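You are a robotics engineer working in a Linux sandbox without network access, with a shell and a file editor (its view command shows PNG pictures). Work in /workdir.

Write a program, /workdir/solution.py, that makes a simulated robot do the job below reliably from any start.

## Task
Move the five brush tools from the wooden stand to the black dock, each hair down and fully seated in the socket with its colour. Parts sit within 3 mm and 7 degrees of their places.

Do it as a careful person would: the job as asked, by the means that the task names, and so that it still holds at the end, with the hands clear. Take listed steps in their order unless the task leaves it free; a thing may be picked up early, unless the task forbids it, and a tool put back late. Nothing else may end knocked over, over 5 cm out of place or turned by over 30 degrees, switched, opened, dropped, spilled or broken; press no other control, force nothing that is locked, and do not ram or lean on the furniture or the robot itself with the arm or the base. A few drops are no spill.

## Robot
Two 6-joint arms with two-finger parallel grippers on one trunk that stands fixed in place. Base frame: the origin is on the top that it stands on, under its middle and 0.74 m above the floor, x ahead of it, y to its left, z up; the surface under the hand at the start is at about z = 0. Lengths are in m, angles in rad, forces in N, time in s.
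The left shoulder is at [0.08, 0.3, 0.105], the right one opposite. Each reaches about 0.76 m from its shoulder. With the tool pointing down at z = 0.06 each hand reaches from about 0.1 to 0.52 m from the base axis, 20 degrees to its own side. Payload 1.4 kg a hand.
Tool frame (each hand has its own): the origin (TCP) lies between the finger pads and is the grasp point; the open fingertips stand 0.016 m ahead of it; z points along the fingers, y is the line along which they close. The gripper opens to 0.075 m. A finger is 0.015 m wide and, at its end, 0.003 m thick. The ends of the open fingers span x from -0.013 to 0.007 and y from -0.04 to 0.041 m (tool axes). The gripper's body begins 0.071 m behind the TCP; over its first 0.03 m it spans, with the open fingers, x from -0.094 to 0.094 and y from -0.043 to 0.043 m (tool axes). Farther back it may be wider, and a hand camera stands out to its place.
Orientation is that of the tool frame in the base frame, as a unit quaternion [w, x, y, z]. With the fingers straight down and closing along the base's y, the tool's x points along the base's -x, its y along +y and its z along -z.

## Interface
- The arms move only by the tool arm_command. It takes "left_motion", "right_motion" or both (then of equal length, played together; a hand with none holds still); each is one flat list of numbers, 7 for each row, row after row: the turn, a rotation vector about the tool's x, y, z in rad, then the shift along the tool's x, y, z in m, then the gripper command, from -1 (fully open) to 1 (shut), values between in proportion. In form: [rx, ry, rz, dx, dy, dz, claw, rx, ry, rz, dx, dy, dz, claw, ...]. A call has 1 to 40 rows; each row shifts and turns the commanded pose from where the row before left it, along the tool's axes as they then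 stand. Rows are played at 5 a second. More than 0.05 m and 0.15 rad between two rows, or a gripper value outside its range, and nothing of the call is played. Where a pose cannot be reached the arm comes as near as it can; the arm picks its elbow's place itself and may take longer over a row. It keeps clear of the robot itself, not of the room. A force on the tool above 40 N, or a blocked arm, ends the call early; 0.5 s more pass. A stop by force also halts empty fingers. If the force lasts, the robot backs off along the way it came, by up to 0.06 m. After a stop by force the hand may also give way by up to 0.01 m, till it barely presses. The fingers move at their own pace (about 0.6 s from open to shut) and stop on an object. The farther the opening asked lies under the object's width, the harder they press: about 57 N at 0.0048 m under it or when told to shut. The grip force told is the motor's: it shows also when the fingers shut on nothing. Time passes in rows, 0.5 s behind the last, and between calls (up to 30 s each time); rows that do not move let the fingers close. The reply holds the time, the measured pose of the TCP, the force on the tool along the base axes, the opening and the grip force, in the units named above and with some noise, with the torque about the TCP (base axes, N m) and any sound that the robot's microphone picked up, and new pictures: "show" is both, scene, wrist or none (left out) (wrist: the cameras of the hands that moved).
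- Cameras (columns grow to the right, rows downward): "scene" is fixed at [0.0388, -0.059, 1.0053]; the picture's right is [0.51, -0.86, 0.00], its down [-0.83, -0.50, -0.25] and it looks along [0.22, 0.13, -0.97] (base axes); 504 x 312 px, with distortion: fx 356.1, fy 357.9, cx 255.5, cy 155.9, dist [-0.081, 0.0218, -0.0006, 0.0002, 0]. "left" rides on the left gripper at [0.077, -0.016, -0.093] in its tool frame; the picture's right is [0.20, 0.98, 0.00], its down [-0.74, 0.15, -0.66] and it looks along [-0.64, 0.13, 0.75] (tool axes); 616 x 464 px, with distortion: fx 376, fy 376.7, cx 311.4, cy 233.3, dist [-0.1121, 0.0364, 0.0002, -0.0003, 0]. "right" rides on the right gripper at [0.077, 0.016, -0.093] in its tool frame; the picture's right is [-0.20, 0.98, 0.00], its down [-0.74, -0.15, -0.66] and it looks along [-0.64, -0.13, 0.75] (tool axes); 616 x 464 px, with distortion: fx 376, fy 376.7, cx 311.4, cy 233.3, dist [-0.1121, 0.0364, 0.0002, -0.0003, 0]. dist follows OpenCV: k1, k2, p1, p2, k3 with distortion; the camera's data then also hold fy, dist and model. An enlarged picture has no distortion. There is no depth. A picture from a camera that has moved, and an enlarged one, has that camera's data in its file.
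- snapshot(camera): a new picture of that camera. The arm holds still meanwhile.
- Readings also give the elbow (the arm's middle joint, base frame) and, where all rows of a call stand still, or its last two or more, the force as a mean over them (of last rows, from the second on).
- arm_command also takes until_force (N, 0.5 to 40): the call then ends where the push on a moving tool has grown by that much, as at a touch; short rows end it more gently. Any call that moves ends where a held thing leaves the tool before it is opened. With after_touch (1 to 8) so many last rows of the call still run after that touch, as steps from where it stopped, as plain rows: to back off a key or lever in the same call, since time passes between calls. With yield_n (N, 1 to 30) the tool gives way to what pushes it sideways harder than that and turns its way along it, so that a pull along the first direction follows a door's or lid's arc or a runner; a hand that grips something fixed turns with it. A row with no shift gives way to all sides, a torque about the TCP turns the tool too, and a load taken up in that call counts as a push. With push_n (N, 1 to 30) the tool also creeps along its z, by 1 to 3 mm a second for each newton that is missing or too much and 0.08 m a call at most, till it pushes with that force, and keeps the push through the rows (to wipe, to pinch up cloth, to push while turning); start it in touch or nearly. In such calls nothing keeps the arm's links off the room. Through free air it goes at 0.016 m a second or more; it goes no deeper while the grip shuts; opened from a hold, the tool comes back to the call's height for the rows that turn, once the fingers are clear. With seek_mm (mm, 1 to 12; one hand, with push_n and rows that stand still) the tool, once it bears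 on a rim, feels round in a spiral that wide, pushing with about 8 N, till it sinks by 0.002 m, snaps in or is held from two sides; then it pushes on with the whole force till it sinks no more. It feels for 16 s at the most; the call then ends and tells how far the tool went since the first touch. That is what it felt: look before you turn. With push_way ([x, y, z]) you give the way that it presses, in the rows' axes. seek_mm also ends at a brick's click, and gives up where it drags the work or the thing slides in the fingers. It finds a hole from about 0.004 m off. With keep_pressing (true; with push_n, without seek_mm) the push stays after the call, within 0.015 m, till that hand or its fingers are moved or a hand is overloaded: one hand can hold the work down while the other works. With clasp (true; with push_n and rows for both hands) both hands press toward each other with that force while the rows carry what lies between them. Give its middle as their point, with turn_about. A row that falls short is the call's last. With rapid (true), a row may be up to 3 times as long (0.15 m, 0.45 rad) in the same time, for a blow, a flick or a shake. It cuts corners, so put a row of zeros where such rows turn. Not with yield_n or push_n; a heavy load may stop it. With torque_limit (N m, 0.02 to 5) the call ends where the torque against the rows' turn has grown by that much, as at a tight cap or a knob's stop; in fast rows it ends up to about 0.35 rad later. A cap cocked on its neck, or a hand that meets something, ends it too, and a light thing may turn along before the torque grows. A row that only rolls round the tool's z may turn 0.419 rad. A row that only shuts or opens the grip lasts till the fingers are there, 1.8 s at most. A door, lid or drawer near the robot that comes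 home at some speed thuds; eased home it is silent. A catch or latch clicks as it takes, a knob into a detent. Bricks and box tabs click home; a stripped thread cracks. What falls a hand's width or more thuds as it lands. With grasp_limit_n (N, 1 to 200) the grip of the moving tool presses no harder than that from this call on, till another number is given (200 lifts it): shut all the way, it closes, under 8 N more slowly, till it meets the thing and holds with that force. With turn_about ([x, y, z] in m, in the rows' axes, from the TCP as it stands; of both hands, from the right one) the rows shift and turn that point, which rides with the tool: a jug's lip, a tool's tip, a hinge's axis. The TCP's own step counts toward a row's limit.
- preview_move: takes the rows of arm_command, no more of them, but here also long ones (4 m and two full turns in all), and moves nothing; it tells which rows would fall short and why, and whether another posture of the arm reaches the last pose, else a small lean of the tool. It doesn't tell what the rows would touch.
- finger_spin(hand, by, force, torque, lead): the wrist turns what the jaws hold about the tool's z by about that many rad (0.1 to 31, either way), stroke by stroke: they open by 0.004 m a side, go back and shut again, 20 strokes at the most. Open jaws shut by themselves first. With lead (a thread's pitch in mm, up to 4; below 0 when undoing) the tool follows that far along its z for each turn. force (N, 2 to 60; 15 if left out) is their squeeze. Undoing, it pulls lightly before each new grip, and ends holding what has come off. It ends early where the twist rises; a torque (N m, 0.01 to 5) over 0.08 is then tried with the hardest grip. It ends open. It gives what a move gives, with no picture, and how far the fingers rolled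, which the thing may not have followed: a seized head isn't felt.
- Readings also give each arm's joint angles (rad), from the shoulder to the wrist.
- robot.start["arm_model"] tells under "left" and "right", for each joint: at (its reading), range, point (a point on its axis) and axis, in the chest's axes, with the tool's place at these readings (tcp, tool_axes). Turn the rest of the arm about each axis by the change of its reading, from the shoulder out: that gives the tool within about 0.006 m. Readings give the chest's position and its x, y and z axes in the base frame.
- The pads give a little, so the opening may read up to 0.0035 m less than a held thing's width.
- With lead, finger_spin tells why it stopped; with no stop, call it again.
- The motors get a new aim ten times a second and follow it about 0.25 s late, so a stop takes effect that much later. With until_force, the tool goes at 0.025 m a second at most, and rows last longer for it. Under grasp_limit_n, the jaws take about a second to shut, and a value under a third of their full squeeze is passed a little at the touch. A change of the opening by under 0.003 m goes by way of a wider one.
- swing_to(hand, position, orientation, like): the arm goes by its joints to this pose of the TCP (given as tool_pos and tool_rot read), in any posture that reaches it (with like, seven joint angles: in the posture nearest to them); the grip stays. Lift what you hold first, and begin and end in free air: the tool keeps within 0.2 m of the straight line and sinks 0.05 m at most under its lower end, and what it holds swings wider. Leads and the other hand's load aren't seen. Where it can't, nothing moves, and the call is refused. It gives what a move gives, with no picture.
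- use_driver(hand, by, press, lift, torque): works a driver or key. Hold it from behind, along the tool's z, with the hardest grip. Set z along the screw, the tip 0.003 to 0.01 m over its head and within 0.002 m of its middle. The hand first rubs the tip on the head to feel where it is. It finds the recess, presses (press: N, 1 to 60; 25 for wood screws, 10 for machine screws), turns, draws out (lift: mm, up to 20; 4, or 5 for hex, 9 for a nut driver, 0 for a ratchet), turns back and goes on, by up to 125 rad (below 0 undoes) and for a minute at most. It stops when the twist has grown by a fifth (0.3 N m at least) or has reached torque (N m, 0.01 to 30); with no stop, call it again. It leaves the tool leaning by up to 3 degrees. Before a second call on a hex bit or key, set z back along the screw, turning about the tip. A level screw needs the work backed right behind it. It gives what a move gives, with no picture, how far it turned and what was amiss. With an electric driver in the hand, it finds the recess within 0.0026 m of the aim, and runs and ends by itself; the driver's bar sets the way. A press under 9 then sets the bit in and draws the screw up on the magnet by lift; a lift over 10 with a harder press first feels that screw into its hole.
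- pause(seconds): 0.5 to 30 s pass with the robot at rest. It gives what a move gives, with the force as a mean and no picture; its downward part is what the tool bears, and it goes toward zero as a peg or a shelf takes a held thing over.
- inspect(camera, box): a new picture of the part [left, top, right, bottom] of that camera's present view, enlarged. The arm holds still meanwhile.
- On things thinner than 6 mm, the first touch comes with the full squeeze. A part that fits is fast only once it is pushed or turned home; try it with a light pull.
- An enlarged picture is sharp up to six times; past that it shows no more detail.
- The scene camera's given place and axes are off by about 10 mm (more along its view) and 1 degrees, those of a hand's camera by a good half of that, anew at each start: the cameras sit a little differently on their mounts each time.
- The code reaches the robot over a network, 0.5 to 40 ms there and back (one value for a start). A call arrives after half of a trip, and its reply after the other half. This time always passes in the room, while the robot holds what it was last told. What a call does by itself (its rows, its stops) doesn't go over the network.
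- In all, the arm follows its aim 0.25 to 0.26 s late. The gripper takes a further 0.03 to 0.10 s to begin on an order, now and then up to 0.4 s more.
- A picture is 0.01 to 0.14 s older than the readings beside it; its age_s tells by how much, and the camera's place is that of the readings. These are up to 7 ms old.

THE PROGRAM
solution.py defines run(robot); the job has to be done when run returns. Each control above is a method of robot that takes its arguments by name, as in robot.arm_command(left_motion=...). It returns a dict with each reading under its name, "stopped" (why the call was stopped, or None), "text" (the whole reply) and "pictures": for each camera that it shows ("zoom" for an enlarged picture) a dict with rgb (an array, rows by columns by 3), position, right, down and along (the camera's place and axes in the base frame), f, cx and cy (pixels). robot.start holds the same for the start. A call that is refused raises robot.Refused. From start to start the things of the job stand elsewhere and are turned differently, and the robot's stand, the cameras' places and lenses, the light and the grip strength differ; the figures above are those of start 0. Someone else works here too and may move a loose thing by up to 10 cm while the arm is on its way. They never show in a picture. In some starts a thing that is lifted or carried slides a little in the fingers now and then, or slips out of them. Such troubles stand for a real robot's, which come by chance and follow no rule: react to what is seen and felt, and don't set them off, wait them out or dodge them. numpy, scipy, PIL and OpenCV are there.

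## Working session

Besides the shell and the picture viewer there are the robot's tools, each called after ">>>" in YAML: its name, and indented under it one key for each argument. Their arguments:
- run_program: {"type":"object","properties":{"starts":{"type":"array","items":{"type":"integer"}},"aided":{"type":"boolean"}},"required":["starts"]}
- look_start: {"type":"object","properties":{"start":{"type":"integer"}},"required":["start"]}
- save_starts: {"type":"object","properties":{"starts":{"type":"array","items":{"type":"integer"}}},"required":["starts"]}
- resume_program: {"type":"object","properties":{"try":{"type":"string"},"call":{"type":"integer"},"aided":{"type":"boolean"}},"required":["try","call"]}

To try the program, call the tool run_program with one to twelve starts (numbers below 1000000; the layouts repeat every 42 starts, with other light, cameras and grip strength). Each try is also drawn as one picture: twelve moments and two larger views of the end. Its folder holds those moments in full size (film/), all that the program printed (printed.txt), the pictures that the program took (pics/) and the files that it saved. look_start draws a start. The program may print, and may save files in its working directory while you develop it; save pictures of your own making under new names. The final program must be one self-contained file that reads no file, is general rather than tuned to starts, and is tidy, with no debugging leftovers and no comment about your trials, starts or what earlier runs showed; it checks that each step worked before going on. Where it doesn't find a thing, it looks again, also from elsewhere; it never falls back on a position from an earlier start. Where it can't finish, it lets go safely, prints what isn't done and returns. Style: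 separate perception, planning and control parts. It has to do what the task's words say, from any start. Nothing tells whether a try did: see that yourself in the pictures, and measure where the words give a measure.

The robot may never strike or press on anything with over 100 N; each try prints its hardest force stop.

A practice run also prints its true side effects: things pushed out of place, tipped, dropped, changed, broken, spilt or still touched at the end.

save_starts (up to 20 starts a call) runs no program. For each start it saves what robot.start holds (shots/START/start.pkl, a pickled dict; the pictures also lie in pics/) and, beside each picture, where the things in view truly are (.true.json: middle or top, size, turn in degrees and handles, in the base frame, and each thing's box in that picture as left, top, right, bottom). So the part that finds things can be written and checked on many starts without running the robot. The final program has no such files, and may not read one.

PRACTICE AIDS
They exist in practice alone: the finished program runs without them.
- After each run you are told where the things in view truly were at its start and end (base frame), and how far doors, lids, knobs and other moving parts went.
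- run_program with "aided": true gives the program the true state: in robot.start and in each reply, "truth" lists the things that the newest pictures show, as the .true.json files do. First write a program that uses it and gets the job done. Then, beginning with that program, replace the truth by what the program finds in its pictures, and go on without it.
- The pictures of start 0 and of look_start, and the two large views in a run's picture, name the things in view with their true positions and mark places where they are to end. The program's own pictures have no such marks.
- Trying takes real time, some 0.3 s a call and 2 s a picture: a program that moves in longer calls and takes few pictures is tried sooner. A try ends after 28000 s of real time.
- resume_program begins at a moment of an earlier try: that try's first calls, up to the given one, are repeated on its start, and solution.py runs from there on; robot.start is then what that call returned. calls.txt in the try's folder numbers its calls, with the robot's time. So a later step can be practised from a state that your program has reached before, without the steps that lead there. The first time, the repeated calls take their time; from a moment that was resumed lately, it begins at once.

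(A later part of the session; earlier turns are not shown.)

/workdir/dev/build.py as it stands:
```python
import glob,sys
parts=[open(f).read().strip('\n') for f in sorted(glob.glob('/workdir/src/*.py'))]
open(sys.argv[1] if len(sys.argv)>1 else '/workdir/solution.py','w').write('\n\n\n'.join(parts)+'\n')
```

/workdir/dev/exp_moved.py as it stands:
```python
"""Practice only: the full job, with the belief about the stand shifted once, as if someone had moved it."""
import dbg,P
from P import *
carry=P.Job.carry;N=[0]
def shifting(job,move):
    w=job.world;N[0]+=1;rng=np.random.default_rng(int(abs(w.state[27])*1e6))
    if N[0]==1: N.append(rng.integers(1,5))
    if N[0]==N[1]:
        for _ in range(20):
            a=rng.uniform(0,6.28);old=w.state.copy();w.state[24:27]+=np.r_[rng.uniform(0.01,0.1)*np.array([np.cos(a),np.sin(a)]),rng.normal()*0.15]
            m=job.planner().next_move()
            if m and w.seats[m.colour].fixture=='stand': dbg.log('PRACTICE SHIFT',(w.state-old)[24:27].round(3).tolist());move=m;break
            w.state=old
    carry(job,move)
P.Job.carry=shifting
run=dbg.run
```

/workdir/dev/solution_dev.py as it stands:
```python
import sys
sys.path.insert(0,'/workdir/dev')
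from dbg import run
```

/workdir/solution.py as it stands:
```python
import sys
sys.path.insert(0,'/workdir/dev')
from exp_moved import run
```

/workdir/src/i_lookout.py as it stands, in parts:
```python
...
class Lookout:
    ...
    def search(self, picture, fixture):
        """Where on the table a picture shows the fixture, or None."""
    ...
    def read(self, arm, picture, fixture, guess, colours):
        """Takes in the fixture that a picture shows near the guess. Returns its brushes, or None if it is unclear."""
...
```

```bash
cd /workdir && cat src/d_lost.py src/f_planning.py src/f_rescue.py
```

```text
# ---------------------------------------------------------------- perception: finding a loose brush

HEAD_MIDDLE = np.array([0, 0, 0.014])


class Patch:
    """A patch of one colour in a picture, which may be the head of a brush."""

    HEAD = [Box(None, 2 * box.half, box.pose[:3, 3], 0.001) for box in head_shape("any").boxes]

    def __init__(self, picture, mask, others):
        self.picture, self.others = picture, others
        left, top, width, height = cv2.boundingRect(np.uint8(mask))
        middle, side = np.array([left + width / 2, top + height / 2]), 0.75 * max(width, height)
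        pixels = middle + side * np.array(list(itertools.product(np.linspace(-1, 1, 22), repeat=2)))
        pixels = pixels[picture.shows(pixels)]
        self.rays, self.filled = picture.rays(pixels), sampled(np.float32(mask), pixels[None])[0]
        self.ray = picture.rays(np.argwhere(mask).mean(axis=0)[None, ::-1])[0]
        self.depths = np.min([box.entry(picture.eye, picture.eye + self.rays) for box in others], axis=0)

    def at_height(self, heights):
        return self.picture.eye + np.multiply.outer((heights - self.picture.eye[2]) / self.ray[2], self.ray)

    def miss(self, point):
        """How far the patch's ray passes from a point."""
        return np.linalg.norm(np.cross(point - self.picture.eye, self.ray))

    def head_entry(self, rots, middles, points):
        eyes, points = ((places - middles[:, None]) @ rots + HEAD_MIDDLE for places in (self.picture.eye, points))
        return np.minimum(*(box.entry(eyes, points) for box in self.HEAD))

    def thin_parts(self, rots, middles):
        """How clearly the shaft and the knob of each brush stand out where they are not hidden."""
        eye = self.picture.eye
        heights = np.r_[np.linspace(-0.05, -0.018, 6), 0.037, 0.039] - HEAD_MIDDLE[2]
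        points = middles[:, None] + heights[:, None] * rots[:, None, :, 2]
        across = np.cross(rots[:, :, 2], middles - eye)[:, None]
        across = across / np.linalg.norm(across, axis=2, keepdims=True) * np.where(heights > 0, KNOB * 1.3, SHAFT)[:, None]
        on, left, right = (sampled(self.picture.rgb, self.picture.project(points + side * across)) for side in (0, -1, 1))
        contrast = np.minimum(np.linalg.norm(on - left, axis=2), np.linalg.norm(on - right, axis=2))
        entry = np.min([self.head_entry(rots, middles, points), *(box.entry(eye, points) for box in self.others)], axis=0)
        shown = self.picture.shows(self.picture.project(points)) & (entry > 1)
        return np.where(shown, ramp(contrast, 0.03, 0.15), 0.35).mean(axis=1)

    def scores(self, rots, middles):
        """How well brushes that are turned so and have their heads about there explain the patch."""
        eye = self.picture.eye
        covered = self.head_entry(rots, middles, eye + self.rays) < self.depths
        shifts = np.average(self.rays, 0, self.filled) - covered @ self.rays / np.maximum(covered.sum(axis=1, keepdims=True), 1)
        shifts = np.clip(shifts * np.linalg.norm(middles - eye, axis=1, keepdims=True), -0.008, 0.008)
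        covered = self.head_entry(rots, middles + shifts, eye + self.rays) < self.depths
        overlap = covered @ self.filled / np.maximum(covered, self.filled).sum(axis=1)
        return overlap + 0.2 * self.thin_parts(rots, middles + shifts) - (shifts ** 2).sum(axis=1) / 0.03 ** 2


def crossing(patches):
    """The point that lies nearest to the rays of all patches."""
    across = [np.eye(3) - np.outer(patch.ray, patch.ray) for patch in patches]
    return np.linalg.solve(sum(across), sum(part @ patch.picture.eye for part, patch in zip(across, patches)))


def may_be_one(patches):
    """Whether patches seen from different sides may show the same thing on or over the table."""
    if np.ptp([patch.ray for patch in patches], axis=0).max() < 0.15:
        return False
    point = crossing(patches)
    return -0.01 < point[2] < 0.17 and all(patch.miss(point) < 0.012 for patch in patches)


def oddness(rots, middles):
    """What speaks against poses of a brush: hair in the table, a slant on it, or hair up on a fixture."""
    slopes, heights = rots[:, 2, 2], middles[:, 2]
    sunk = np.maximum((BRUSH_DROP + HEAD_MIDDLE[2]) * slopes - heights - 0.005, 0)
    return 10 * sunk + 0.04 * ramp(np.abs(slopes), 0.03, 0.2) * (heights < 0.035) + 0.1 * ramp(slopes, -0.1, -0.4) * (heights > 0.05)


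def laid_flat(brush, sight):
    """The brush lying flat on the table or a fixture if it nearly does, which may shift it along the line of sight."""
    axis, middle = np.abs(brush[2, :2]).argmax(), moved(brush, BLOCK_MIDDLE)
    up, height = brush[:3, axis] * np.sign(brush[2, axis]), wrapped(middle[2] - BLOCK[axis] / 2, TOP)
    if up[2] < 0.96 or abs(height) > 0.02:
        return brush
    return shifted(turned(brush, Rotation.align_vectors([(0, 0, 1)], [up])[0].as_rotvec(), middle), -sight * height / sight[2])


def fit_brush(patches):
    """The score and the pose of the brush that best explains patches seen from one side or from several."""
    random, rots = np.random.default_rng(0), Rotation.random(1500, 0).as_matrix()
    middles = np.tile(crossing(patches), (1500, 1)) if patches[1:] else patches[0].at_height(np.linspace(0.014, 0.13, 1500))
    for share in (1.0, 0.7, 0.5, 0.3, 0.15, 0.1):
        scores = np.mean([patch.scores(rots, middles) for patch in patches], axis=0) - oddness(rots, middles)
        best = np.argsort(-scores)[:round(50 * share)].repeat(round(9 / share))
        pose = frame(rots[best[0]], middles[best[0]] - rots[best[0]] @ HEAD_MIDDLE)
        steps = random.normal(size=(len(best), 6)) * np.repeat((0.15, 0.003), 3) * share
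        rots, middles = Rotation.from_rotvec(steps[:, :3]).as_matrix() @ rots[best], middles[best] + steps[:, 3:]
    return scores.max(), laid_flat(pose, sum(patch.ray for patch in patches))


def opened(mask):
    """The mask without its specks and slivers."""
    return cv2.morphologyEx(np.uint8(mask), cv2.MORPH_OPEN, np.ones((3, 3)))


def patches_in(picture, colour, labels, others):
    """The patches of a colour that have about the size of a brush's head. Labels are boxes to pass over."""
    _, parts = cv2.connectedComponents(opened(picture.maps[colour] > 0.5))
    picture = picture.copy()
    for box in labels:
        picture.hide(box.corners())
    parts *= opened((parts > 0) & (picture.hidden == 0))
    patches = []
    for index in np.flatnonzero(np.bincount(parts.ravel())[1:] > 150) + 1:
        patch = Patch(picture, parts == index, others)
        distance = (picture.eye[2] - BLOCK[1] / 2) / max(1e-3, -patch.ray[2])
        if distance < 0.7 and 0.022 < math.sqrt((parts == index).sum()) * distance / picture.focal[0] < 0.12:
            patches.append(patch)
    return patches


def locate_loose(picture, colour, guess, others):
    """A loose brush close to the camera. One that lies flat has little room to be tilted or raised."""
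    tilt, height = (0.03, 0.003) if abs(guess[2, 2]) < 0.04 else (0.12, 0.008)
    doubt = covariance_of(tilt, tilt, 0.1, 0.007, 0.007, height)
    return locate_fixture(picture, head_shape(colour), guess, others, doubt, frame(place=moved(guess, BLOCK_MIDDLE)))
# ---------------------------------------------------------------- planning: which hand moves which brush

GRIP_HEIGHT = 0.022
GRIP_ROOM = 0.006
TILTS = np.radians(np.arange(10, 61, 5))
HOVER = BRUSH_DROP + 0.012
ENTRY = TENON[2] + 0.005
HIDDEN_COST = 0.6

Move = namedtuple("Move", "colour side grip target")


def grip_pose(quarter, tilt):
    """The tool in a brush's frame. Even quarters close across the block's short side."""
    return hand_pose((0, 0, GRIP_HEIGHT), quarter * math.pi / 2, tilt)


def tilt_of(grip):
    """How far a grip leans; above zero the hand's camera goes down toward the hair."""
    return math.atan2(-grip[2, 0], -grip[2, 2])


def on_block(grip):
    return grip[2, 3] > -TENON[2]


def can_seat(grip):
    """Whether a grip is square on the block and lets the hand's camera see the whole brush."""
    return on_block(grip) and np.abs(grip[:2, 1]).max() > 0.995 and -0.2 < tilt_of(grip) < 1.25


def grip_across(grip):
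    return int(abs(grip[0, 1]) > abs(grip[1, 1]))


def grip_width(across):
    return BLOCK[1 - across]


def squared(load, face):
    """A brush's pose in tool axes once the pads have brought a face of it, given by its normal, flat between them."""
    load = turned(load, Rotation.align_vectors([(0, 1, 0)], [load[:3, :3] @ face])[0].as_rotvec(), np.zeros(3))
    return shifted(load, (0, -load[1, 3], 0))


def over_seat(kinematics, seat_pose, grip, height, margin=0.025, most_lean=0.2):
    """The tool's pose for a brush at some height over a seat, or None if that is out of reach.

    The brush may lean about the place where it passes the opening: a little, and more once its tenon is out.
    """
    pivot = seat_pose[:3, 3] + (0, 0, max(height - BRUSH_DROP, -0.004))
    most = np.interp(height, (ENTRY, ENTRY + 0.03), (0.05, most_lean))
    return kinematics.within_reach(raised(seat_pose, height) @ grip, pivot, most, margin)


class Planner:
    """Finds the cheapest moves that bring all seated brushes home.

    A brush that no single grip can bring to its socket is set down on the way, in a free hole or
    socket, and gripped anew there by either hand.
    """

    def __init__(self, world, mounts, barred):
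        self.world, self.mounts, self.barred = world, mounts, barred
        self.colours = list(world.seats)
        self.grips = list(itertools.product(mounts, range(4), TILTS))
        self.hands = {(side, across): hand_spheres(mounts[side], grip_width(across) + 2 * GRIP_ROOM)
                      for side in mounts for across in (0, 1)}
        self.goals = [world.goal(colour) for colour in self.colours]
        self.seats = list(world.seats.values()) + [Seat("dock", index, 0.0) for index in range(5)]
        self.seats += [Seat("stand", index, yaw) for index in range(5) for yaw in np.radians(np.arange(0, 180, 15))]
        self.taken = list(world.seats.values()) + self.goals
        self.blocks = [world.room_of(seat) for seat in self.taken]
        self.fixed = [box.placed(world.pose(name))
                      for name, shape in (("stand", stand_shape()), ("dock", dock_shape(COLOURS))) for box in shape.boxes]
        self.fixed += [TABLE, *world.robot_boxes()]
        self.loose = world.loose_boxes()
        table = np.array([[self.stance(seat, side, grip_pose(quarter, tilt)) for side, quarter, tilt in self.grips]
                          for seat in self.seats])
        self.costs, self.hindered, self.hidden = table[..., 0], table[..., 1].astype(int), table[..., 2].astype(int)
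        self.known = {}

    def stance(self, seat, side, grip, least_margin=0.05):
        """What a grip at a seat costs, and as bits which taken seats would be in the hand's way and in its view."""
        kinematics, pose, across = self.world.kinematics[side], self.world.seat_pose(seat), grip_across(grip)
        margin = min(kinematics.margin(raised(pose, height) @ grip) for height in (ENTRY, 0))
        if margin < least_margin or over_seat(kinematics, pose, grip, HOVER, least_margin + 0.03, 0.1) is None:
            return np.inf, 0, 0
        middles, radii = self.hands[side, across]
        middles = moved(pose @ grip, middles)
        if any((box.distance(middles) < radii).any() for box in self.fixed):
            return np.inf, 0, 0
        hindered = sum(1 << bit for bit, (other, box) in enumerate(zip(self.taken, self.blocks))
                       if other[:2] == seat[:2] or (box.distance(middles) < radii).any())
        sight = np.linspace(middles[0], moved(pose, grip[:3, 3]), 8)
        hidden = sum(1 << bit for bit, box in enumerate(self.blocks) if box.distance(sight).min() < 0)
        tilt = tilt_of(grip)
        cost = 0.7 * max(0.0, tilt - 0.4) ** 2 + 0.1 * abs(tilt - 0.35) + 2.0 * max(0.0, 0.16 - margin)
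        cost += 2.0 * any((box.distance(middles) < radii).any() for box in self.loose)
        return cost + 0.5 * self.barred.count((seat[:2], side, across)), hindered, hidden

    def refuge(self, colour, side, grip, least_margin):
        """The cost of the best free seat for a brush that is held with this grip, and that seat or None."""
        options, present = [(np.inf, None)], (1 << len(self.colours)) - 1
        for seat, turn in itertools.product(self.seats[len(self.colours):], (0, math.pi)) if can_seat(grip) else ():
            seat = seat._replace(yaw=seat.yaw + turn)
            cost, hindered, hidden = self.stance(seat, side, grip, least_margin)
            if not hindered & present:
                detour = (seat[:2] != self.world.goal(colour)[:2]) + 0.3 * (seat.fixture == "dock")
                options.append((cost + detour + HIDDEN_COST * bool(hidden & present), seat))
        return min(options, key=lambda option: option[0])

    def costs_among(self, present):
        """The costs of all grips at all seats, with brushes in the seats that the bits of present tell."""
        return np.where(self.hindered & present, np.inf, self.costs + HIDDEN_COST * (self.hidden & present > 0))

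    def route(self, brush, done):
        """Cost and first move of one brush's way home, when the brushes in done are home already."""
        count = len(self.colours)
        present = sum(1 << (other + count * (other in done)) for other in range(count) if other != brush)
        costs = self.costs_among(present).reshape(len(self.seats), -1, 2, 2, len(TILTS))
        halves, costs = costs.argmin(axis=2), costs.min(axis=2)
        both = (costs[:, None] + costs[None]).reshape(len(self.seats), len(self.seats), -1)
        steps = 1 + both.min(axis=2)
        goal = count + self.goals[brush].index
        rest = np.where(np.arange(len(self.seats)) == goal, 0.0, np.inf)
        for _ in range(2):
            rest[count:] = np.minimum(rest, (steps + rest).min(axis=1))[count:]
        target = (steps[brush] + rest).argmin()
        arm, across, tilt = np.unravel_index(both[brush, target].argmin(), costs.shape[1:])
        quarter, last = (2 * halves[seat, arm, across, tilt] + across for seat in (brush, target))
        seat = self.seats[target]
        move = Move(self.colours[brush], self.grips[arm * 4 * len(TILTS)][0], grip_pose(quarter, TILTS[tilt]),
                    seat._replace(yaw=wrapped(seat.yaw + (last - quarter) * math.pi / 2)))
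        return steps[brush, target] + rest[target], move

    def best(self, done):
        """Cost and first move of the best order for the rest. Leaving a brush out costs much."""
        if done not in self.known:
            options = [(20.0 * (len(self.colours) - len(done)), None)]
            for brush in set(range(len(self.colours))) - done:
                cost, move = self.route(brush, done)
                if cost < np.inf:
                    options.append((cost + self.best(done | {brush})[0], move))
            self.known[done] = min(options, key=lambda option: option[0])
        return self.known[done]

    def visit(self, colour):
        """The move that grips a brush in its seat and leaves it there, or None."""
        brush = self.colours.index(colour)
        present = (1 << len(self.colours)) - 1 - (1 << brush)
        costs = self.costs_among(present)[brush]
        side, quarter, tilt = self.grips[costs.argmin()]
        seat = self.seats[brush]
        return Move(colour, side, grip_pose(quarter, tilt), seat) if costs.min() < np.inf else None

    def next_move(self):
        return self.best(frozenset(index for index, colour in enumerate(self.colours) if self.world.is_home(colour)))[1]
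# ---------------------------------------------------------------- planning: brushes that lie about

APPROACH = 0.08
FERRULE = np.array([0, 0, -0.031])
SPINE = np.linspace((0, 0, -BRUSH_DROP), (0, 0, KNOB_TOP), 12)
DETOUR_COST = 2.5
MOST_CHOICES = 60
BODY_BAND = 0.022  # so far inside its boxes the robot may still let a hand come
CLEAR_TO = 0.32  # the table is free of other things than the fixtures up to this x

# A way to take hold of a loose brush: the tool in the brush's frame, and the width between the pads.
Hold = namedtuple("Hold", "kind grip width cost")


def loose_holds():
    """Holds on the block, which may be shallow or out of square, and on the ferrule from any side."""
    for heading, tilt, roll in itertools.product(np.radians(np.arange(0, 360, 15)), np.radians(np.arange(-130, 131, 10)),
                                                 np.radians(np.arange(-40, 41, 20))):
        askew, hand = abs(wrapped(heading, math.pi / 2)), hand_pose((0, 0, 0), heading, tilt) @ upright((0, 0, 0), roll)
        if askew < 0.3:
            for kind, back, cost in (("deep", 0.009, 0.0), ("shallow", 0.017, 0.6)):
                width = np.abs(hand[:3, 1]) @ BLOCK
                yield Hold(kind, backed(shifted(hand, BLOCK_MIDDLE), back), width, cost + 2 * askew + 4 * abs(roll))
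        if abs(math.cos(tilt)) < 0.6:
            grip, width = backed(shifted(hand, FERRULE), 0.008), SHAFT + 0.02 * abs(roll)
            fingers = np.vstack([np.linspace(*finger_corners(side, width)[:2], 12) for side in (-1, 1)])
            if all(box.distance(moved(grip, fingers)).min() > 0.005 for box in head_shape("any").boxes):
                yield Hold("ferrule", grip, width, 0.7 + 4 * abs(roll))


def lying_poses(slope):
    """A brush that rests on the table with its middle over the origin, on each of its sides and turned all ways."""
    for quarter, yaw in itertools.product(range(4), np.radians(np.arange(0, 360, 30))):
        rot = Rotation.from_euler("zyz", (quarter * math.pi / 2, math.pi / 2 - slope, yaw)).as_matrix()
        x, y, _ = -rot @ SPINE.mean(axis=0)
        yield frame(rot, (x, y, max(BLOCK[quarter % 2] / 2, SHAFT / 2 + BRUSH_DROP * math.sin(slope))))


class Rescue:
    """Plans how a loose brush gets into a seat: at once, or after it is laid down where it is easier to take."""

    def __init__(self, planner, colour):
        self.planner, self.world, self.colour = planner, planner.world, colour
        self.solids, self.robot = self.world.solids() + self.world.loose_boxes(colour), self.world.robot_boxes()
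        self.holds = list(itertools.product(planner.mounts, loose_holds()))
        self.seating = [(side, hold) for side, hold in self.holds if hold.cost < 0.01 and can_seat(hold.grip)]
        self.hands, self.refuges = {}, {}

    def stance(self, side, hold):
        """What the holds that would fail in the same way have in common."""
        return self.colour, side, hold.kind, *np.round(hold.grip[:3, 2])

    def access(self, side, brush, hold):
        """What it costs to bring the open hand around a brush and away again."""
        kinematics, tool = self.world.kinematics[side], brush @ hold.grip
        if tool[2, 2] > -0.3:
            return np.inf
        way = [backed(tool, share * APPROACH) for share in (0, 0.5, 1)]
        margin = min(kinematics.margin(pose) for pose in way)
        if margin < 0.04:
            return np.inf
        if (side, hold.width) not in self.hands:
            self.hands[side, hold.width] = hand_spheres(self.planner.mounts[side], hold.width + 2 * GRIP_ROOM)
        middles, radii = self.hands[side, hold.width]
        middles = np.array([[*moved(pose, middles), kinematics.lean_motor(pose)] for pose in way])
        radii = np.append(radii, 0.05)
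        room = min((box.distance(middles) - radii).min() for box in self.solids)
        body = np.min([box.distance(middles) - radii for box in self.robot], axis=(0, 1))
        if room < -0.005 or body.min() < -BODY_BAND or body[0] < -0.005 or (TABLE.distance(middles) < radii).any():
            return np.inf
        beyond = (middles[..., 0] + radii - 0.35 * middles[..., 2]).max() - max(CLEAR_TO, brush[0, 3])
        across = -tool[1, 3] * np.sign(kinematics.base[1])
        excesses = np.maximum((0.16 - margin, beyond, -body.min(), tool[2, 2] + 0.5, across - 0.28), 0)
        cost = excesses @ (2, 40, 400, 20, 100) + 2.0 * ramp(room, 0.012, -0.005) ** 2
        return cost + hold.cost + (1 + tool[2, 2]) + 1.5 * self.planner.barred.count(self.stance(side, hold))

    def direct(self, brush):
        """Cost, side and hold of the best way to take a brush and seat it with that same hold."""
        options = [(np.inf, None, None)]
        for index, (side, hold) in enumerate(self.seating):
            cost = self.access(side, brush, hold)
            if cost < np.inf:
                if index not in self.refuges:
                    self.refuges[index] = self.planner.refuge(self.colour, side, hold.grip, 0.06)[0]
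                options.append((cost + self.refuges[index], side, hold))
        return min(options, key=lambda option: option[0])

    def choices(self, brush, effort):
        """The sides and holds to take a loose brush with, best first. Laying it down costs more with every effort."""
        options = [(effort * DETOUR_COST + self.access(side, brush, hold), side, hold) for side, hold in self.holds]
        options = sorted([self.direct(brush), *options], key=lambda option: option[0])[:MOST_CHOICES]
        return [(side, hold) for cost, side, hold in options if cost < np.inf]

    def is_clear(self, brush):
        return all(box.distance(moved(brush, SPINE)).min() > 0.04 for box in self.solids + self.robot)

    def clearing(self, side, hold):
        """The pose in which to lay a held brush on the open table so that it is best taken again, or None."""
        places = list(itertools.product(np.linspace(0.1, 0.3, 6), np.linspace(-0.4, 0.36, 20)))
        for height, slope in itertools.product((0.003, 0.01, 0.04), (0.0, 0.4, 0.8)):
            lying = [shifted(brush, (x, y, height)) for brush in lying_poses(slope) for x, y in places]
            costs = [(self.access(side, brush, hold), brush) for brush in lying]
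            options = [(cost + min(10.0, self.direct(brush)[0]), brush) for cost, brush in costs
                       if cost < np.inf and self.is_clear(brush)]
            if options:
                return min(options, key=lambda option: option[0])[1]
        return None

    def way_out(self, brush, hold):
        """The shift along its own shaft that draws a brush out of a hole or out from under a fixture."""
        way = brush[:3, 2] * (-1 if hold.kind == "ferrule" else 1)
        way[2] = max(way[2], 0.02)
        for distance in np.arange(0, 0.085, 0.01):
            if all(box.distance(moved(brush, SPINE) + distance * way).min() > 0 for box in self.solids[:2]):
                break
        return distance * way
```

```bash
cd /workdir && cp dev/solution_dev.py solution.py && ls runs | tail -3 && df -h /workdir | tail -1
```

```text
035_start27
035_start3
035_start9
/dev/vda        252G  9.9G   72G  13% /
```

>>> run_program:
  starts: [1,43,85,2]
  aided: true

```text
start 1: the program ran to its end; ended at 245 s after 132 calls; force stops 0; side effects: none; picture: runs/036_start1/film.png
truly, at the start (base frame, m): yellow brush tool middle [0.28, 0.104, 0.071], turned -45.0 degrees; blue brush tool middle [0.235, -0.018, 0.071], turned -130.0 degrees; red brush tool middle [0.292, 0.03, 0.071], turned 0.0 degrees; white brush tool middle [0.223, 0.056, 0.071], turned -100.0 degrees; green brush tool middle [0.305, -0.044, 0.071], turned -20.0 degrees; leaflet middle [0.553, -0.2, 0.133], turned -86.0 degrees; drying stand middle [0.261, 0.024, 0.041], turned -80.0 degrees
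truly, at the end (base frame, m): yellow brush tool middle [0.275, -0.232, 0.071], turned -89.0 degrees; blue brush tool middle [0.275, -0.348, 0.071], turned 89.0 degrees; red brush tool middle [0.275, -0.174, 0.071], turned 90.0 degrees; white brush tool middle [0.275, -0.406, 0.071], turned 90.0 degrees; green brush tool middle [0.275, -0.29, 0.071], turned -90.0 degrees; leaflet middle [0.553, -0.2, 0.133], turned -86.0 degrees
All five brushes are seated in their sockets.
real 203 s setbacks 0

start 43: the program ran to its end; ended at 233 s after 127 calls; force stops 0; side effects: none; picture: runs/036_start43/film.png
truly, at the start (base frame, m): yellow brush tool middle [0.28, 0.104, 0.071], turned -45.0 degrees; blue brush tool middle [0.235, -0.018, 0.071], turned -130.0 degrees; red brush tool middle [0.292, 0.03, 0.071], turned 0.0 degrees; white brush tool middle [0.223, 0.056, 0.071], turned -100.0 degrees; green brush tool middle [0.305, -0.044, 0.071], turned -20.0 degrees; leaflet middle [0.553, -0.2, 0.133], turned -86.0 degrees; drying stand middle [0.261, 0.024, 0.041], turned -80.0 degrees
truly, at the end (base frame, m): yellow brush tool middle [0.275, -0.232, 0.071], turned -90.0 degrees; blue brush tool middle [0.275, -0.348, 0.071], turned 91.0 degrees; red brush tool middle [0.275, -0.174, 0.071], turned 90.0 degrees; white brush tool middle [0.275, -0.406, 0.071], turned 90.0 degrees; green brush tool middle [0.275, -0.29, 0.071], turned -90.0 degrees; leaflet middle [0.553, -0.2, 0.133], turned -86.0 degrees
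All five brushes are seated in their sockets.
real 196 s setbacks 0

start 85: the program ran to its end; ended at 221 s after 121 calls; force stops 0; side effects: none; picture: runs/036_start85/film.png
truly, at the start (base frame, m): yellow brush tool middle [0.28, 0.104, 0.071], turned -45.0 degrees; blue brush tool middle [0.235, -0.018, 0.071], turned -130.0 degrees; red brush tool middle [0.292, 0.03, 0.071], turned 0.0 degrees; white brush tool middle [0.223, 0.056, 0.071], turned -100.0 degrees; green brush tool middle [0.305, -0.044, 0.071], turned -20.0 degrees; leaflet middle [0.553, -0.2, 0.133], turned -86.0 degrees; drying stand middle [0.261, 0.024, 0.041], turned -80.0 degrees
truly, at the end (base frame, m): yellow brush tool middle [0.275, -0.232, 0.071], turned -90.0 degrees; blue brush tool middle [0.275, -0.348, 0.071], turned 90.0 degrees; red brush tool middle [0.275, -0.174, 0.071], turned 90.0 degrees; white brush tool middle [0.275, -0.406, 0.071], turned 90.0 degrees; green brush tool middle [0.275, -0.29, 0.071], turned -90.0 degrees; leaflet middle [0.553, -0.2, 0.133], turned -86.0 degrees
All five brushes are seated in their sockets.
real 189 s setbacks 0

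start 2: the program ran to its end; ended at 269 s after 154 calls; force stops 0; side effects: none; picture: runs/036_start2/film.png
truly, at the start (base frame, m): yellow brush tool middle [0.419, 0.221, 0.071], turned -75.0 degrees; blue brush tool middle [0.321, 0.137, 0.071], turned -160.0 degrees; red brush tool middle [0.394, 0.151, 0.071], turned -30.0 degrees; white brush tool middle [0.347, 0.208, 0.071], turned -130.0 degrees; green brush tool middle [0.369, 0.08, 0.071], turned -50.0 degrees; drying stand middle [0.364, 0.161, 0.041], turned -110.0 degrees; leaflet middle [0.641, -0.069, 0.133], turned -85.0 degrees
truly, at the end (base frame, m): yellow brush tool middle [0.325, -0.132, 0.071], turned -90.0 degrees; blue brush tool middle [0.325, -0.248, 0.071], turned -89.0 degrees; red brush tool middle [0.325, -0.074, 0.071], turned -90.0 degrees; white brush tool middle [0.325, -0.306, 0.071], turned 90.0 degrees; green brush tool middle [0.325, -0.19, 0.071], turned -90.0 degrees; drying stand middle [0.364, 0.161, 0.041], turned -110.0 degrees
All five brushes are seated in their sockets.
real 211 s setbacks 0
```

```bash
cd /workdir/dev && python build.py /workdir/tmp/cand.py && cat > /tmp/unused.py <<'EOF'
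import ast,re,sys,collections
src=open('/workdir/tmp/cand.py').read();t=ast.parse(src)
defs=set()
for n in ast.walk(t):
    if isinstance(n,(ast.FunctionDef,ast.ClassDef)): defs.add(n.name)
    if isinstance(n,ast.Name) and isinstance(n.ctx,ast.Store): defs.add(n.id)
    if isinstance(n,ast.Attribute) and isinstance(n.ctx,ast.Store): defs.add(n.attr)
    if isinstance(n,(ast.Import,ast.ImportFrom)):
        for a in n.names: defs.add(a.asname or a.name)
loads=collections.Counter()
for n in ast.walk(t):
    if isinstance(n,ast.Name) and isinstance(n.ctx,ast.Load): loads[n.id]+=1
    if isinstance(n,ast.Attribute) and isinstance(n.ctx,ast.Load): loads[n.attr]+=1
print('unused',[d for d in defs if not loads[d]])
for f in ast.walk(t):
    if isinstance(f,ast.FunctionDef):
        st={n.id for n in ast.walk(f) if isinstance(n,ast.Name) and isinstance(n.ctx,ast.Store)}|{a.arg for a in f.args.args}
        ld={n.id for n in ast.walk(f) if isinstance(n,ast.Name) and isinstance(n.ctx,ast.Load)}
        u=st-ld-{'_','self'}
        if u: print(f.name,u)
L=src.split('\n');print(len(L),'lines; over 120:',sum(len(l)>120 for l in L),'max',max(map(len,L)))
print([ (i,l) for i,l in enumerate(L) if re.search(r'open\(|print\(|pickle|truth',l)])
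EOF
python /tmp/unused.py
```

```text
unused ['_', 'run', '__add__']
2113 lines; over 120: 33 max 133
[(2076, '        print(f"Trying again: {setback}")'), (2096, '        print(f"Not seated in the dock: {\', \'.join(left)}" if left else "All five brushes are seated in their sockets.")')]
```

View /workdir/runs/036_start1/film.png

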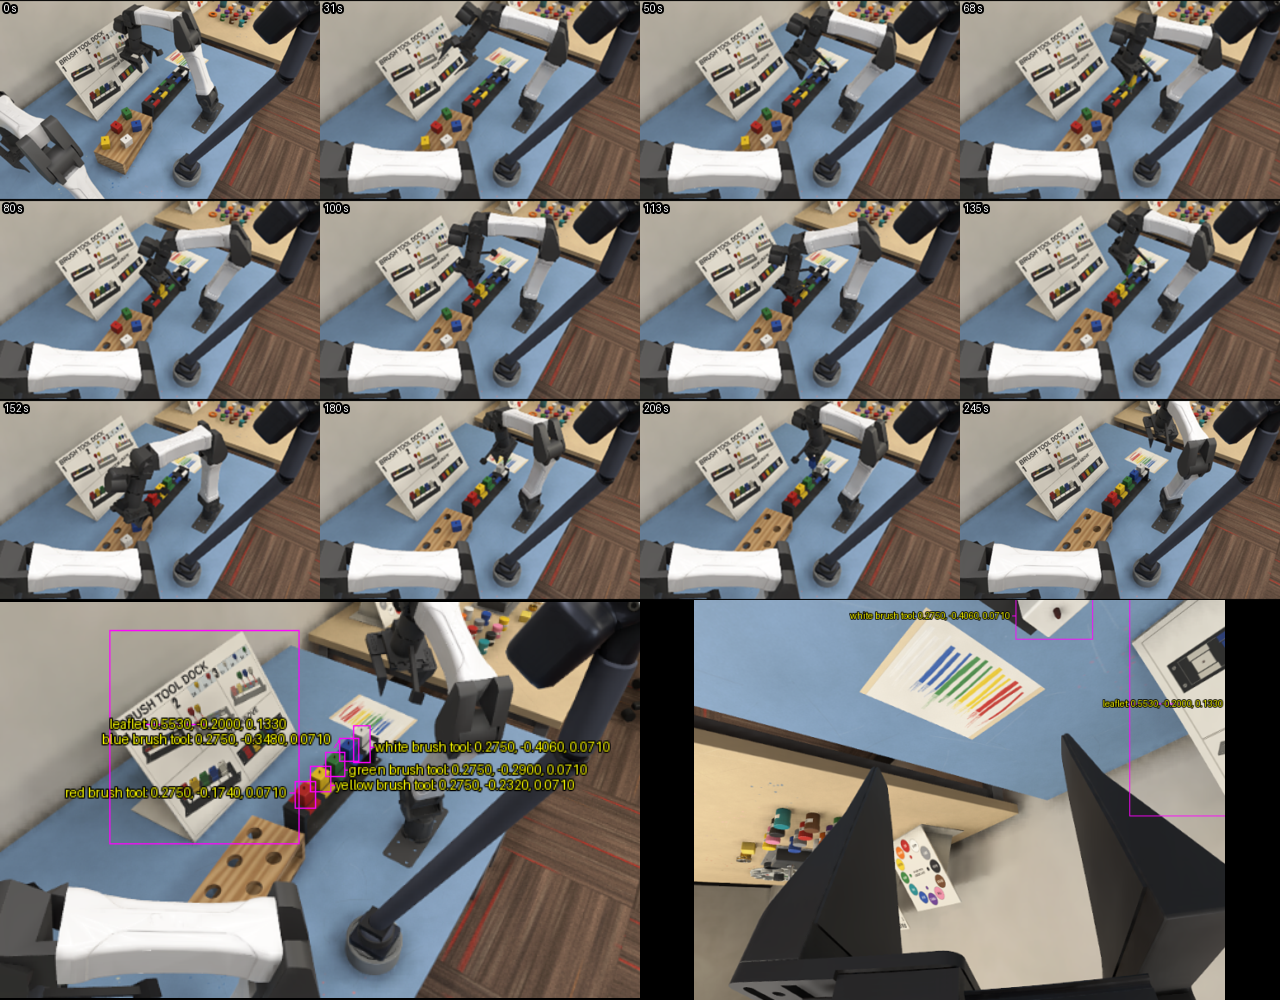

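```bash
cd /workdir/dev && python build.py && cp -r /workdir/src /workdir/tmp/src_037 && cp /workdir/solution.py /workdir/tmp/solution_037.py
```

```text
(no output)
```

>>> run_program:
  starts: [504,507,511,514,518,521,525,528,532,535,539,542]

```text
start 504: the program ran to its end; ended at 271 s after 150 calls; force stops 0; side effects: none; picture: runs/037_start504/film.png
truly, at the start (base frame, m): yellow brush tool middle [0.316, 0.299, 0.071], turned -34.0 degrees; blue brush tool middle [0.297, 0.171, 0.071], turned -119.0 degrees; red brush tool middle [0.343, 0.229, 0.071], turned 11.0 degrees; white brush tool middle [0.27, 0.241, 0.071], turned -89.0 degrees; green brush tool middle [0.37, 0.159, 0.071], turned -9.0 degrees; drying stand middle [0.313, 0.217, 0.041], turned -69.0 degrees; leaflet middle [0.581, -0.053, 0.133], turned -95.0 degrees
truly, at the end (base frame, m): yellow brush tool middle [0.275, -0.082, 0.071], turned -90.0 degrees; blue brush tool middle [0.275, -0.198, 0.071], turned -90.0 degrees; red brush tool middle [0.275, -0.024, 0.071], turned -90.0 degrees; white brush tool middle [0.275, -0.256, 0.071], turned -90.0 degrees; green brush tool middle [0.275, -0.14, 0.071], turned -90.0 degrees; drying stand middle [0.313, 0.217, 0.041], turned -69.0 degrees
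All five brushes are seated in their sockets.

start 507: the program ran to its end; ended at 264 s after 151 calls; force stops 0; side effects: none; picture: runs/037_start507/film.png
truly, at the start (base frame, m): yellow brush tool middle [0.438, 0.208, 0.071], turned -70.0 degrees; blue brush tool middle [0.347, 0.116, 0.071], turned -155.0 degrees; red brush tool middle [0.418, 0.135, 0.071], turned -25.0 degrees; white brush tool middle [0.366, 0.188, 0.071], turned -125.0 degrees; green brush tool middle [0.399, 0.063, 0.071], turned -45.0 degrees; drying stand middle [0.387, 0.144, 0.041], turned -105.0 degrees; leaflet middle [0.623, -0.047, 0.133], turned -97.0 degrees
truly, at the end (base frame, m): yellow brush tool middle [0.325, -0.132, 0.071], turned -90.0 degrees; blue brush tool middle [0.325, -0.248, 0.071], turned -90.0 degrees; red brush tool middle [0.325, -0.074, 0.071], turned -90.0 degrees; white brush tool middle [0.325, -0.306, 0.071], turned -90.0 degrees; green brush tool middle [0.325, -0.19, 0.071], turned -90.0 degrees; drying stand middle [0.387, 0.144, 0.041], turned -105.0 degrees
All five brushes are seated in their sockets.

start 511: the program ran to its end; ended at 244 s after 130 calls; force stops 0; side effects: none; picture: runs/037_start511/film.png
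truly, at the start (base frame, m): yellow brush tool middle [0.285, 0.142, 0.071], turned -29.0 degrees; blue brush tool middle [0.276, 0.012, 0.071], turned -114.0 degrees; red brush tool middle [0.318, 0.074, 0.071], turned 16.0 degrees; white brush tool middle [0.244, 0.08, 0.071], turned -84.0 degrees; green brush tool middle [0.35, 0.006, 0.071], turned -4.0 degrees; leaflet middle [0.539, -0.247, 0.133], turned -99.0 degrees; drying stand middle [0.289, 0.06, 0.041], turned -64.0 degrees
truly, at the end (base frame, m): yellow brush tool middle [0.325, -0.232, 0.071], turned -90.0 degrees; blue brush tool middle [0.325, -0.348, 0.071], turned 90.0 degrees; red brush tool middle [0.325, -0.174, 0.071], turned 90.0 degrees; white brush tool middle [0.325, -0.406, 0.071], turned 90.0 degrees; green brush tool middle [0.325, -0.29, 0.071], turned -89.0 degrees; leaflet middle [0.539, -0.247, 0.133], turned -99.0 degrees; drying stand middle [0.289, 0.06, 0.041], turned -64.0 degrees
All five brushes are seated in their sockets.

start 514: the program ran to its end; ended at 281 s after 158 calls; force stops 0; side effects: none; picture: runs/037_start514/film.png
truly, at the start (base frame, m): yellow brush tool middle [0.423, 0.251, 0.071], turned -54.0 degrees; blue brush tool middle [0.362, 0.137, 0.071], turned -139.0 degrees; red brush tool middle [0.425, 0.176, 0.071], turned -9.0 degrees; white brush tool middle [0.36, 0.212, 0.071], turned -109.0 degrees; green brush tool middle [0.427, 0.101, 0.071], turned -29.0 degrees; drying stand middle [0.393, 0.176, 0.041], turned -89.0 degrees; leaflet middle [0.623, -0.108, 0.133], turned -89.0 degrees
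truly, at the end (base frame, m): yellow brush tool middle [0.325, -0.132, 0.071], turned -90.0 degrees; blue brush tool middle [0.325, -0.248, 0.071], turned -90.0 degrees; red brush tool middle [0.325, -0.074, 0.071], turned -90.0 degrees; white brush tool middle [0.325, -0.306, 0.071], turned -90.0 degrees; green brush tool middle [0.325, -0.19, 0.071], turned -90.0 degrees; drying stand middle [0.393, 0.176, 0.041], turned -89.0 degrees
All five brushes are seated in their sockets.

start 518: the program ran to its end; ended at 268 s after 152 calls; force stops 0; side effects: none; picture: runs/037_start518/film.png
truly, at the start (base frame, m): yellow brush tool middle [0.363, 0.249, 0.071], turned -77.0 degrees; blue brush tool middle [0.261, 0.169, 0.071], turned -162.0 degrees; red brush tool middle [0.335, 0.18, 0.071], turned -32.0 degrees; white brush tool middle [0.289, 0.238, 0.071], turned -132.0 degrees; green brush tool middle [0.307, 0.11, 0.071], turned -52.0 degrees; drying stand middle [0.305, 0.192, 0.041], turned -112.0 degrees; leaflet middle [0.573, -0.062, 0.133], turned -80.0 degrees
truly, at the end (base frame, m): yellow brush tool middle [0.325, -0.132, 0.071], turned -90.0 degrees; blue brush tool middle [0.325, -0.248, 0.071], turned 90.0 degrees; red brush tool middle [0.325, -0.074, 0.071], turned -91.0 degrees; white brush tool middle [0.325, -0.306, 0.071], turned 90.0 degrees; green brush tool middle [0.325, -0.19, 0.071], turned -90.0 degrees; drying stand middle [0.305, 0.192, 0.041], turned -112.0 degrees
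All five brushes are seated in their sockets.

start 521: the program ran to its end; ended at 239 s after 158 calls; force stops 0; side effects: none; picture: runs/037_start521/film.png
truly, at the start (base frame, m): yellow brush tool middle [0.444, 0.204, 0.071], turned -80.0 degrees; blue brush tool middle [0.339, 0.13, 0.071], turned -165.0 degrees; red brush tool middle [0.413, 0.136, 0.071], turned -35.0 degrees; white brush tool middle [0.371, 0.197, 0.071], turned -135.0 degrees; green brush tool middle [0.381, 0.068, 0.071], turned -55.0 degrees; drying stand middle [0.384, 0.15, 0.041], turned -115.0 degrees; leaflet middle [0.666, -0.074, 0.133], turned -89.0 degrees
truly, at the end (base frame, m): yellow brush tool middle [0.325, -0.132, 0.071], turned -90.0 degrees; blue brush tool middle [0.325, -0.248, 0.071], turned 90.0 degrees; red brush tool middle [0.325, -0.074, 0.071], turned -91.0 degrees; white brush tool middle [0.325, -0.306, 0.071], turned 90.0 degrees; green brush tool middle [0.325, -0.19, 0.071], turned -90.0 degrees; drying stand middle [0.384, 0.15, 0.041], turned -115.0 degrees
All five brushes are seated in their sockets.

start 525: the program ran to its end; ended at 236 s after 137 calls; force stops 0; side effects: none; picture: runs/037_start525/film.png
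truly, at the start (base frame, m): yellow brush tool middle [0.299, 0.191, 0.071], turned -80.0 degrees; blue brush tool middle [0.193, 0.117, 0.071], turned -165.0 degrees; red brush tool middle [0.267, 0.123, 0.071], turned -35.0 degrees; white brush tool middle [0.225, 0.184, 0.071], turned -135.0 degrees; green brush tool middle [0.235, 0.055, 0.071], turned -55.0 degrees; drying stand middle [0.238, 0.137, 0.041], turned -115.0 degrees; leaflet middle [0.61, -0.173, 0.133], turned -73.0 degrees
truly, at the end (base frame, m): yellow brush tool middle [0.325, -0.132, 0.071], turned -89.0 degrees; blue brush tool middle [0.325, -0.248, 0.071], turned -90.0 degrees; red brush tool middle [0.325, -0.074, 0.071], turned -90.0 degrees; white brush tool middle [0.325, -0.306, 0.071], turned 90.0 degrees; green brush tool middle [0.325, -0.19, 0.071], turned -90.0 degrees; drying stand middle [0.238, 0.137, 0.041], turned -115.0 degrees
All five brushes are seated in their sockets.

start 528: the program ran to its end; ended at 273 s after 159 calls; force stops 0; side effects: none; picture: runs/037_start528/film.png
truly, at the start (base frame, m): yellow brush tool middle [0.37, 0.278, 0.071], turned -44.0 degrees; blue brush tool middle [0.327, 0.156, 0.071], turned -129.0 degrees; red brush tool middle [0.383, 0.205, 0.071], turned 1.0 degrees; white brush tool middle [0.314, 0.23, 0.071], turned -99.0 degrees; green brush tool middle [0.397, 0.131, 0.071], turned -19.0 degrees; drying stand middle [0.352, 0.199, 0.041], turned -79.0 degrees; leaflet middle [0.648, -0.044, 0.133], turned -87.0 degrees
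truly, at the end (base frame, m): yellow brush tool middle [0.325, -0.132, 0.071], turned -90.0 degrees; blue brush tool middle [0.325, -0.248, 0.071], turned -90.0 degrees; red brush tool middle [0.325, -0.074, 0.071], turned -91.0 degrees; white brush tool middle [0.325, -0.306, 0.071], turned 90.0 degrees; green brush tool middle [0.325, -0.19, 0.071], turned -89.0 degrees; drying stand middle [0.352, 0.199, 0.041], turned -79.0 degrees
All five brushes are seated in their sockets.

start 532: the program ran to its end; ended at 267 s after 155 calls; force stops 0; side effects: none; picture: runs/037_start532/film.png
truly, at the start (base frame, m): yellow brush tool middle [0.363, 0.231, 0.071], turned -46.0 degrees; blue brush tool middle [0.317, 0.11, 0.071], turned -131.0 degrees; red brush tool middle [0.375, 0.157, 0.071], turned -1.0 degrees; white brush tool middle [0.305, 0.184, 0.071], turned -101.0 degrees; green brush tool middle [0.386, 0.083, 0.071], turned -21.0 degrees; drying stand middle [0.343, 0.152, 0.041], turned -81.0 degrees; leaflet middle [0.647, -0.172, 0.133], turned -95.0 degrees
truly, at the end (base frame, m): yellow brush tool middle [0.325, -0.132, 0.071], turned -91.0 degrees; blue brush tool middle [0.325, -0.248, 0.071], turned -90.0 degrees; red brush tool middle [0.325, -0.074, 0.071], turned -90.0 degrees; white brush tool middle [0.325, -0.306, 0.071], turned -90.0 degrees; green brush tool middle [0.325, -0.19, 0.071], turned -90.0 degrees; drying stand middle [0.343, 0.152, 0.041], turned -81.0 degrees
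All five brushes are seated in their sockets.

start 535: the program ran to its end; ended at 280 s after 161 calls; force stops 0; side effects: none; picture: runs/037_start535/film.png
truly, at the start (base frame, m): yellow brush tool middle [0.38, 0.208, 0.071], turned -53.0 degrees; blue brush tool middle [0.321, 0.093, 0.071], turned -138.0 degrees; red brush tool middle [0.383, 0.133, 0.071], turned -8.0 degrees; white brush tool middle [0.318, 0.168, 0.071], turned -108.0 degrees; green brush tool middle [0.386, 0.058, 0.071], turned -28.0 degrees; leaflet middle [0.473, -0.222, 0.133], turned -92.0 degrees; drying stand middle [0.351, 0.132, 0.041], turned -88.0 degrees
truly, at the end (base frame, m): blue brush tool middle [0.275, -0.298, 0.071], turned 90.0 degrees; red brush tool middle [0.275, -0.124, 0.071], turned -90.0 degrees; white brush tool middle [0.275, -0.356, 0.071], turned -90.0 degrees; leaflet middle [0.473, -0.222, 0.133], turned -92.0 degrees; drying stand middle [0.351, 0.132, 0.041], turned -88.0 degrees
All five brushes are seated in their sockets.

start 539: the program ran to its end; ended at 237 s after 154 calls; force stops 0; side effects: none; picture: runs/037_start539/film.png
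truly, at the start (base frame, m): yellow brush tool middle [0.39, 0.159, 0.071], turned -60.0 degrees; blue brush tool middle [0.317, 0.052, 0.071], turned -145.0 degrees; red brush tool middle [0.384, 0.084, 0.071], turned -15.0 degrees; white brush tool middle [0.323, 0.127, 0.071], turned -115.0 degrees; green brush tool middle [0.378, 0.009, 0.071], turned -35.0 degrees; drying stand middle [0.352, 0.087, 0.041], turned -95.0 degrees; leaflet middle [0.592, -0.066, 0.133], turned -106.0 degrees
truly, at the end (base frame, m): yellow brush tool middle [0.325, -0.232, 0.071], turned -89.0 degrees; blue brush tool middle [0.325, -0.348, 0.071], turned 90.0 degrees; red brush tool middle [0.325, -0.174, 0.071], turned -90.0 degrees; white brush tool middle [0.325, -0.406, 0.071], turned 90.0 degrees; green brush tool middle [0.325, -0.29, 0.071], turned -90.0 degrees; drying stand middle [0.352, 0.087, 0.041], turned -95.0 degrees
All five brushes are seated in their sockets.

start 542: the program ran to its end; ended at 271 s after 145 calls; force stops 0; side effects: none; picture: runs/037_start542/film.png
truly, at the start (base frame, m): yellow brush tool middle [0.425, 0.236, 0.071], turned -70.0 degrees; blue brush tool middle [0.334, 0.143, 0.071], turned -155.0 degrees; red brush tool middle [0.406, 0.163, 0.071], turned -25.0 degrees; white brush tool middle [0.353, 0.215, 0.071], turned -125.0 degrees; green brush tool middle [0.387, 0.09, 0.071], turned -45.0 degrees; drying stand middle [0.375, 0.171, 0.041], turned -105.0 degrees; leaflet middle [0.634, -0.164, 0.133], turned -107.0 degrees
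truly, at the end (base frame, m): yellow brush tool middle [0.325, -0.132, 0.071], turned -90.0 degrees; blue brush tool middle [0.325, -0.248, 0.071], turned -90.0 degrees; red brush tool middle [0.325, -0.074, 0.071], turned -90.0 degrees; white brush tool middle [0.325, -0.306, 0.071], turned -90.0 degrees; green brush tool middle [0.325, -0.19, 0.071], turned -90.0 degrees; drying stand middle [0.375, 0.171, 0.041], turned -105.0 degrees
All five brushes are seated in their sockets.
```

View /workdir/runs/037_start535/film.png

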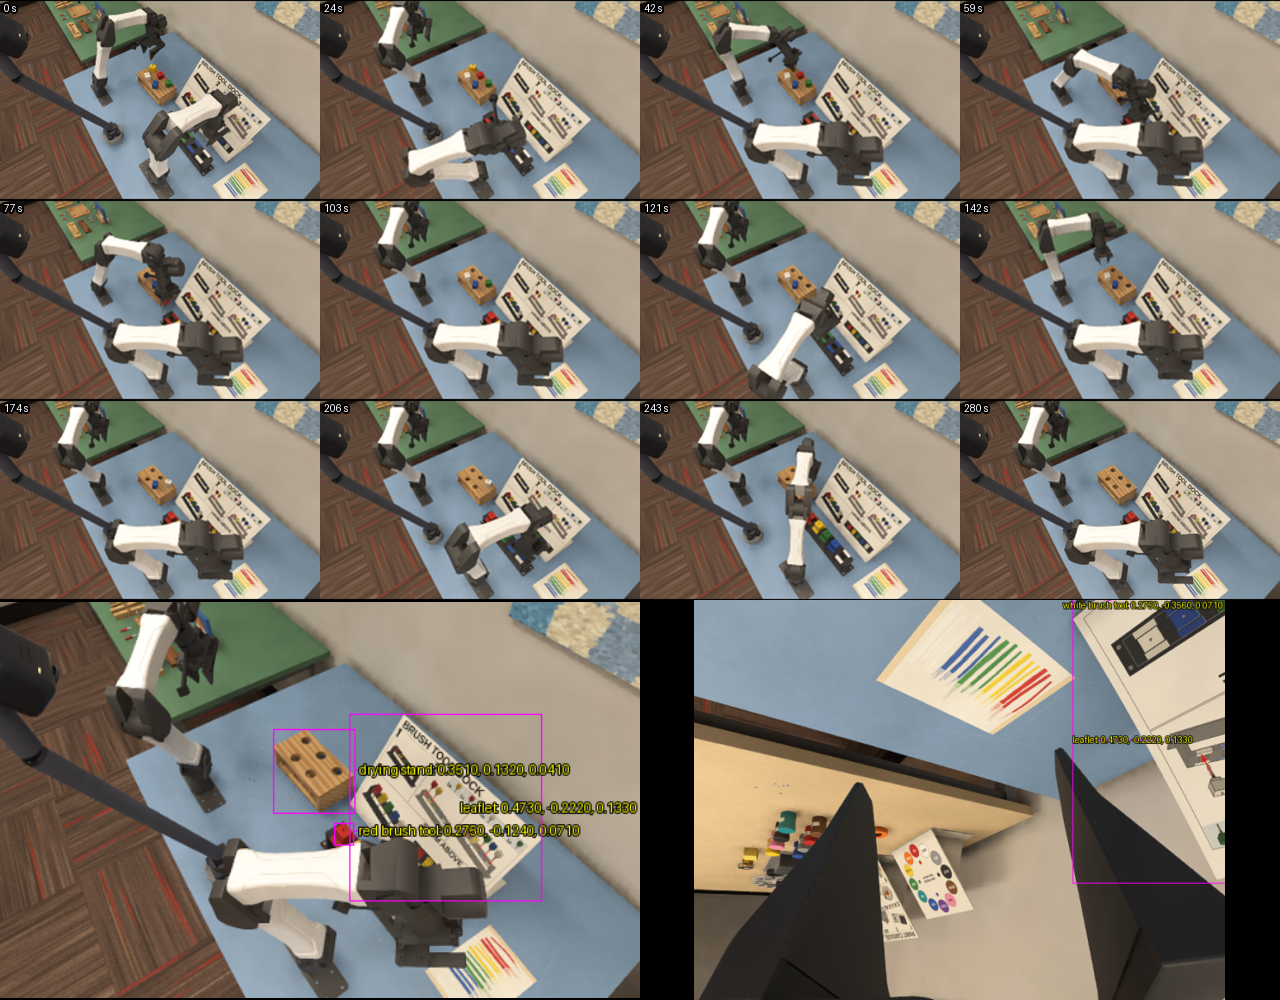

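```bash
cd /workdir && ls runs/037_start535 runs/037_start535/pics | tail -12
```

```text
169_right.json
169_right.png
173_right.json
173_right.png
179_right.json
179_right.png
184_right.json
184_right.png
189_right.json
189_right.png
192_right.json
192_right.png
```

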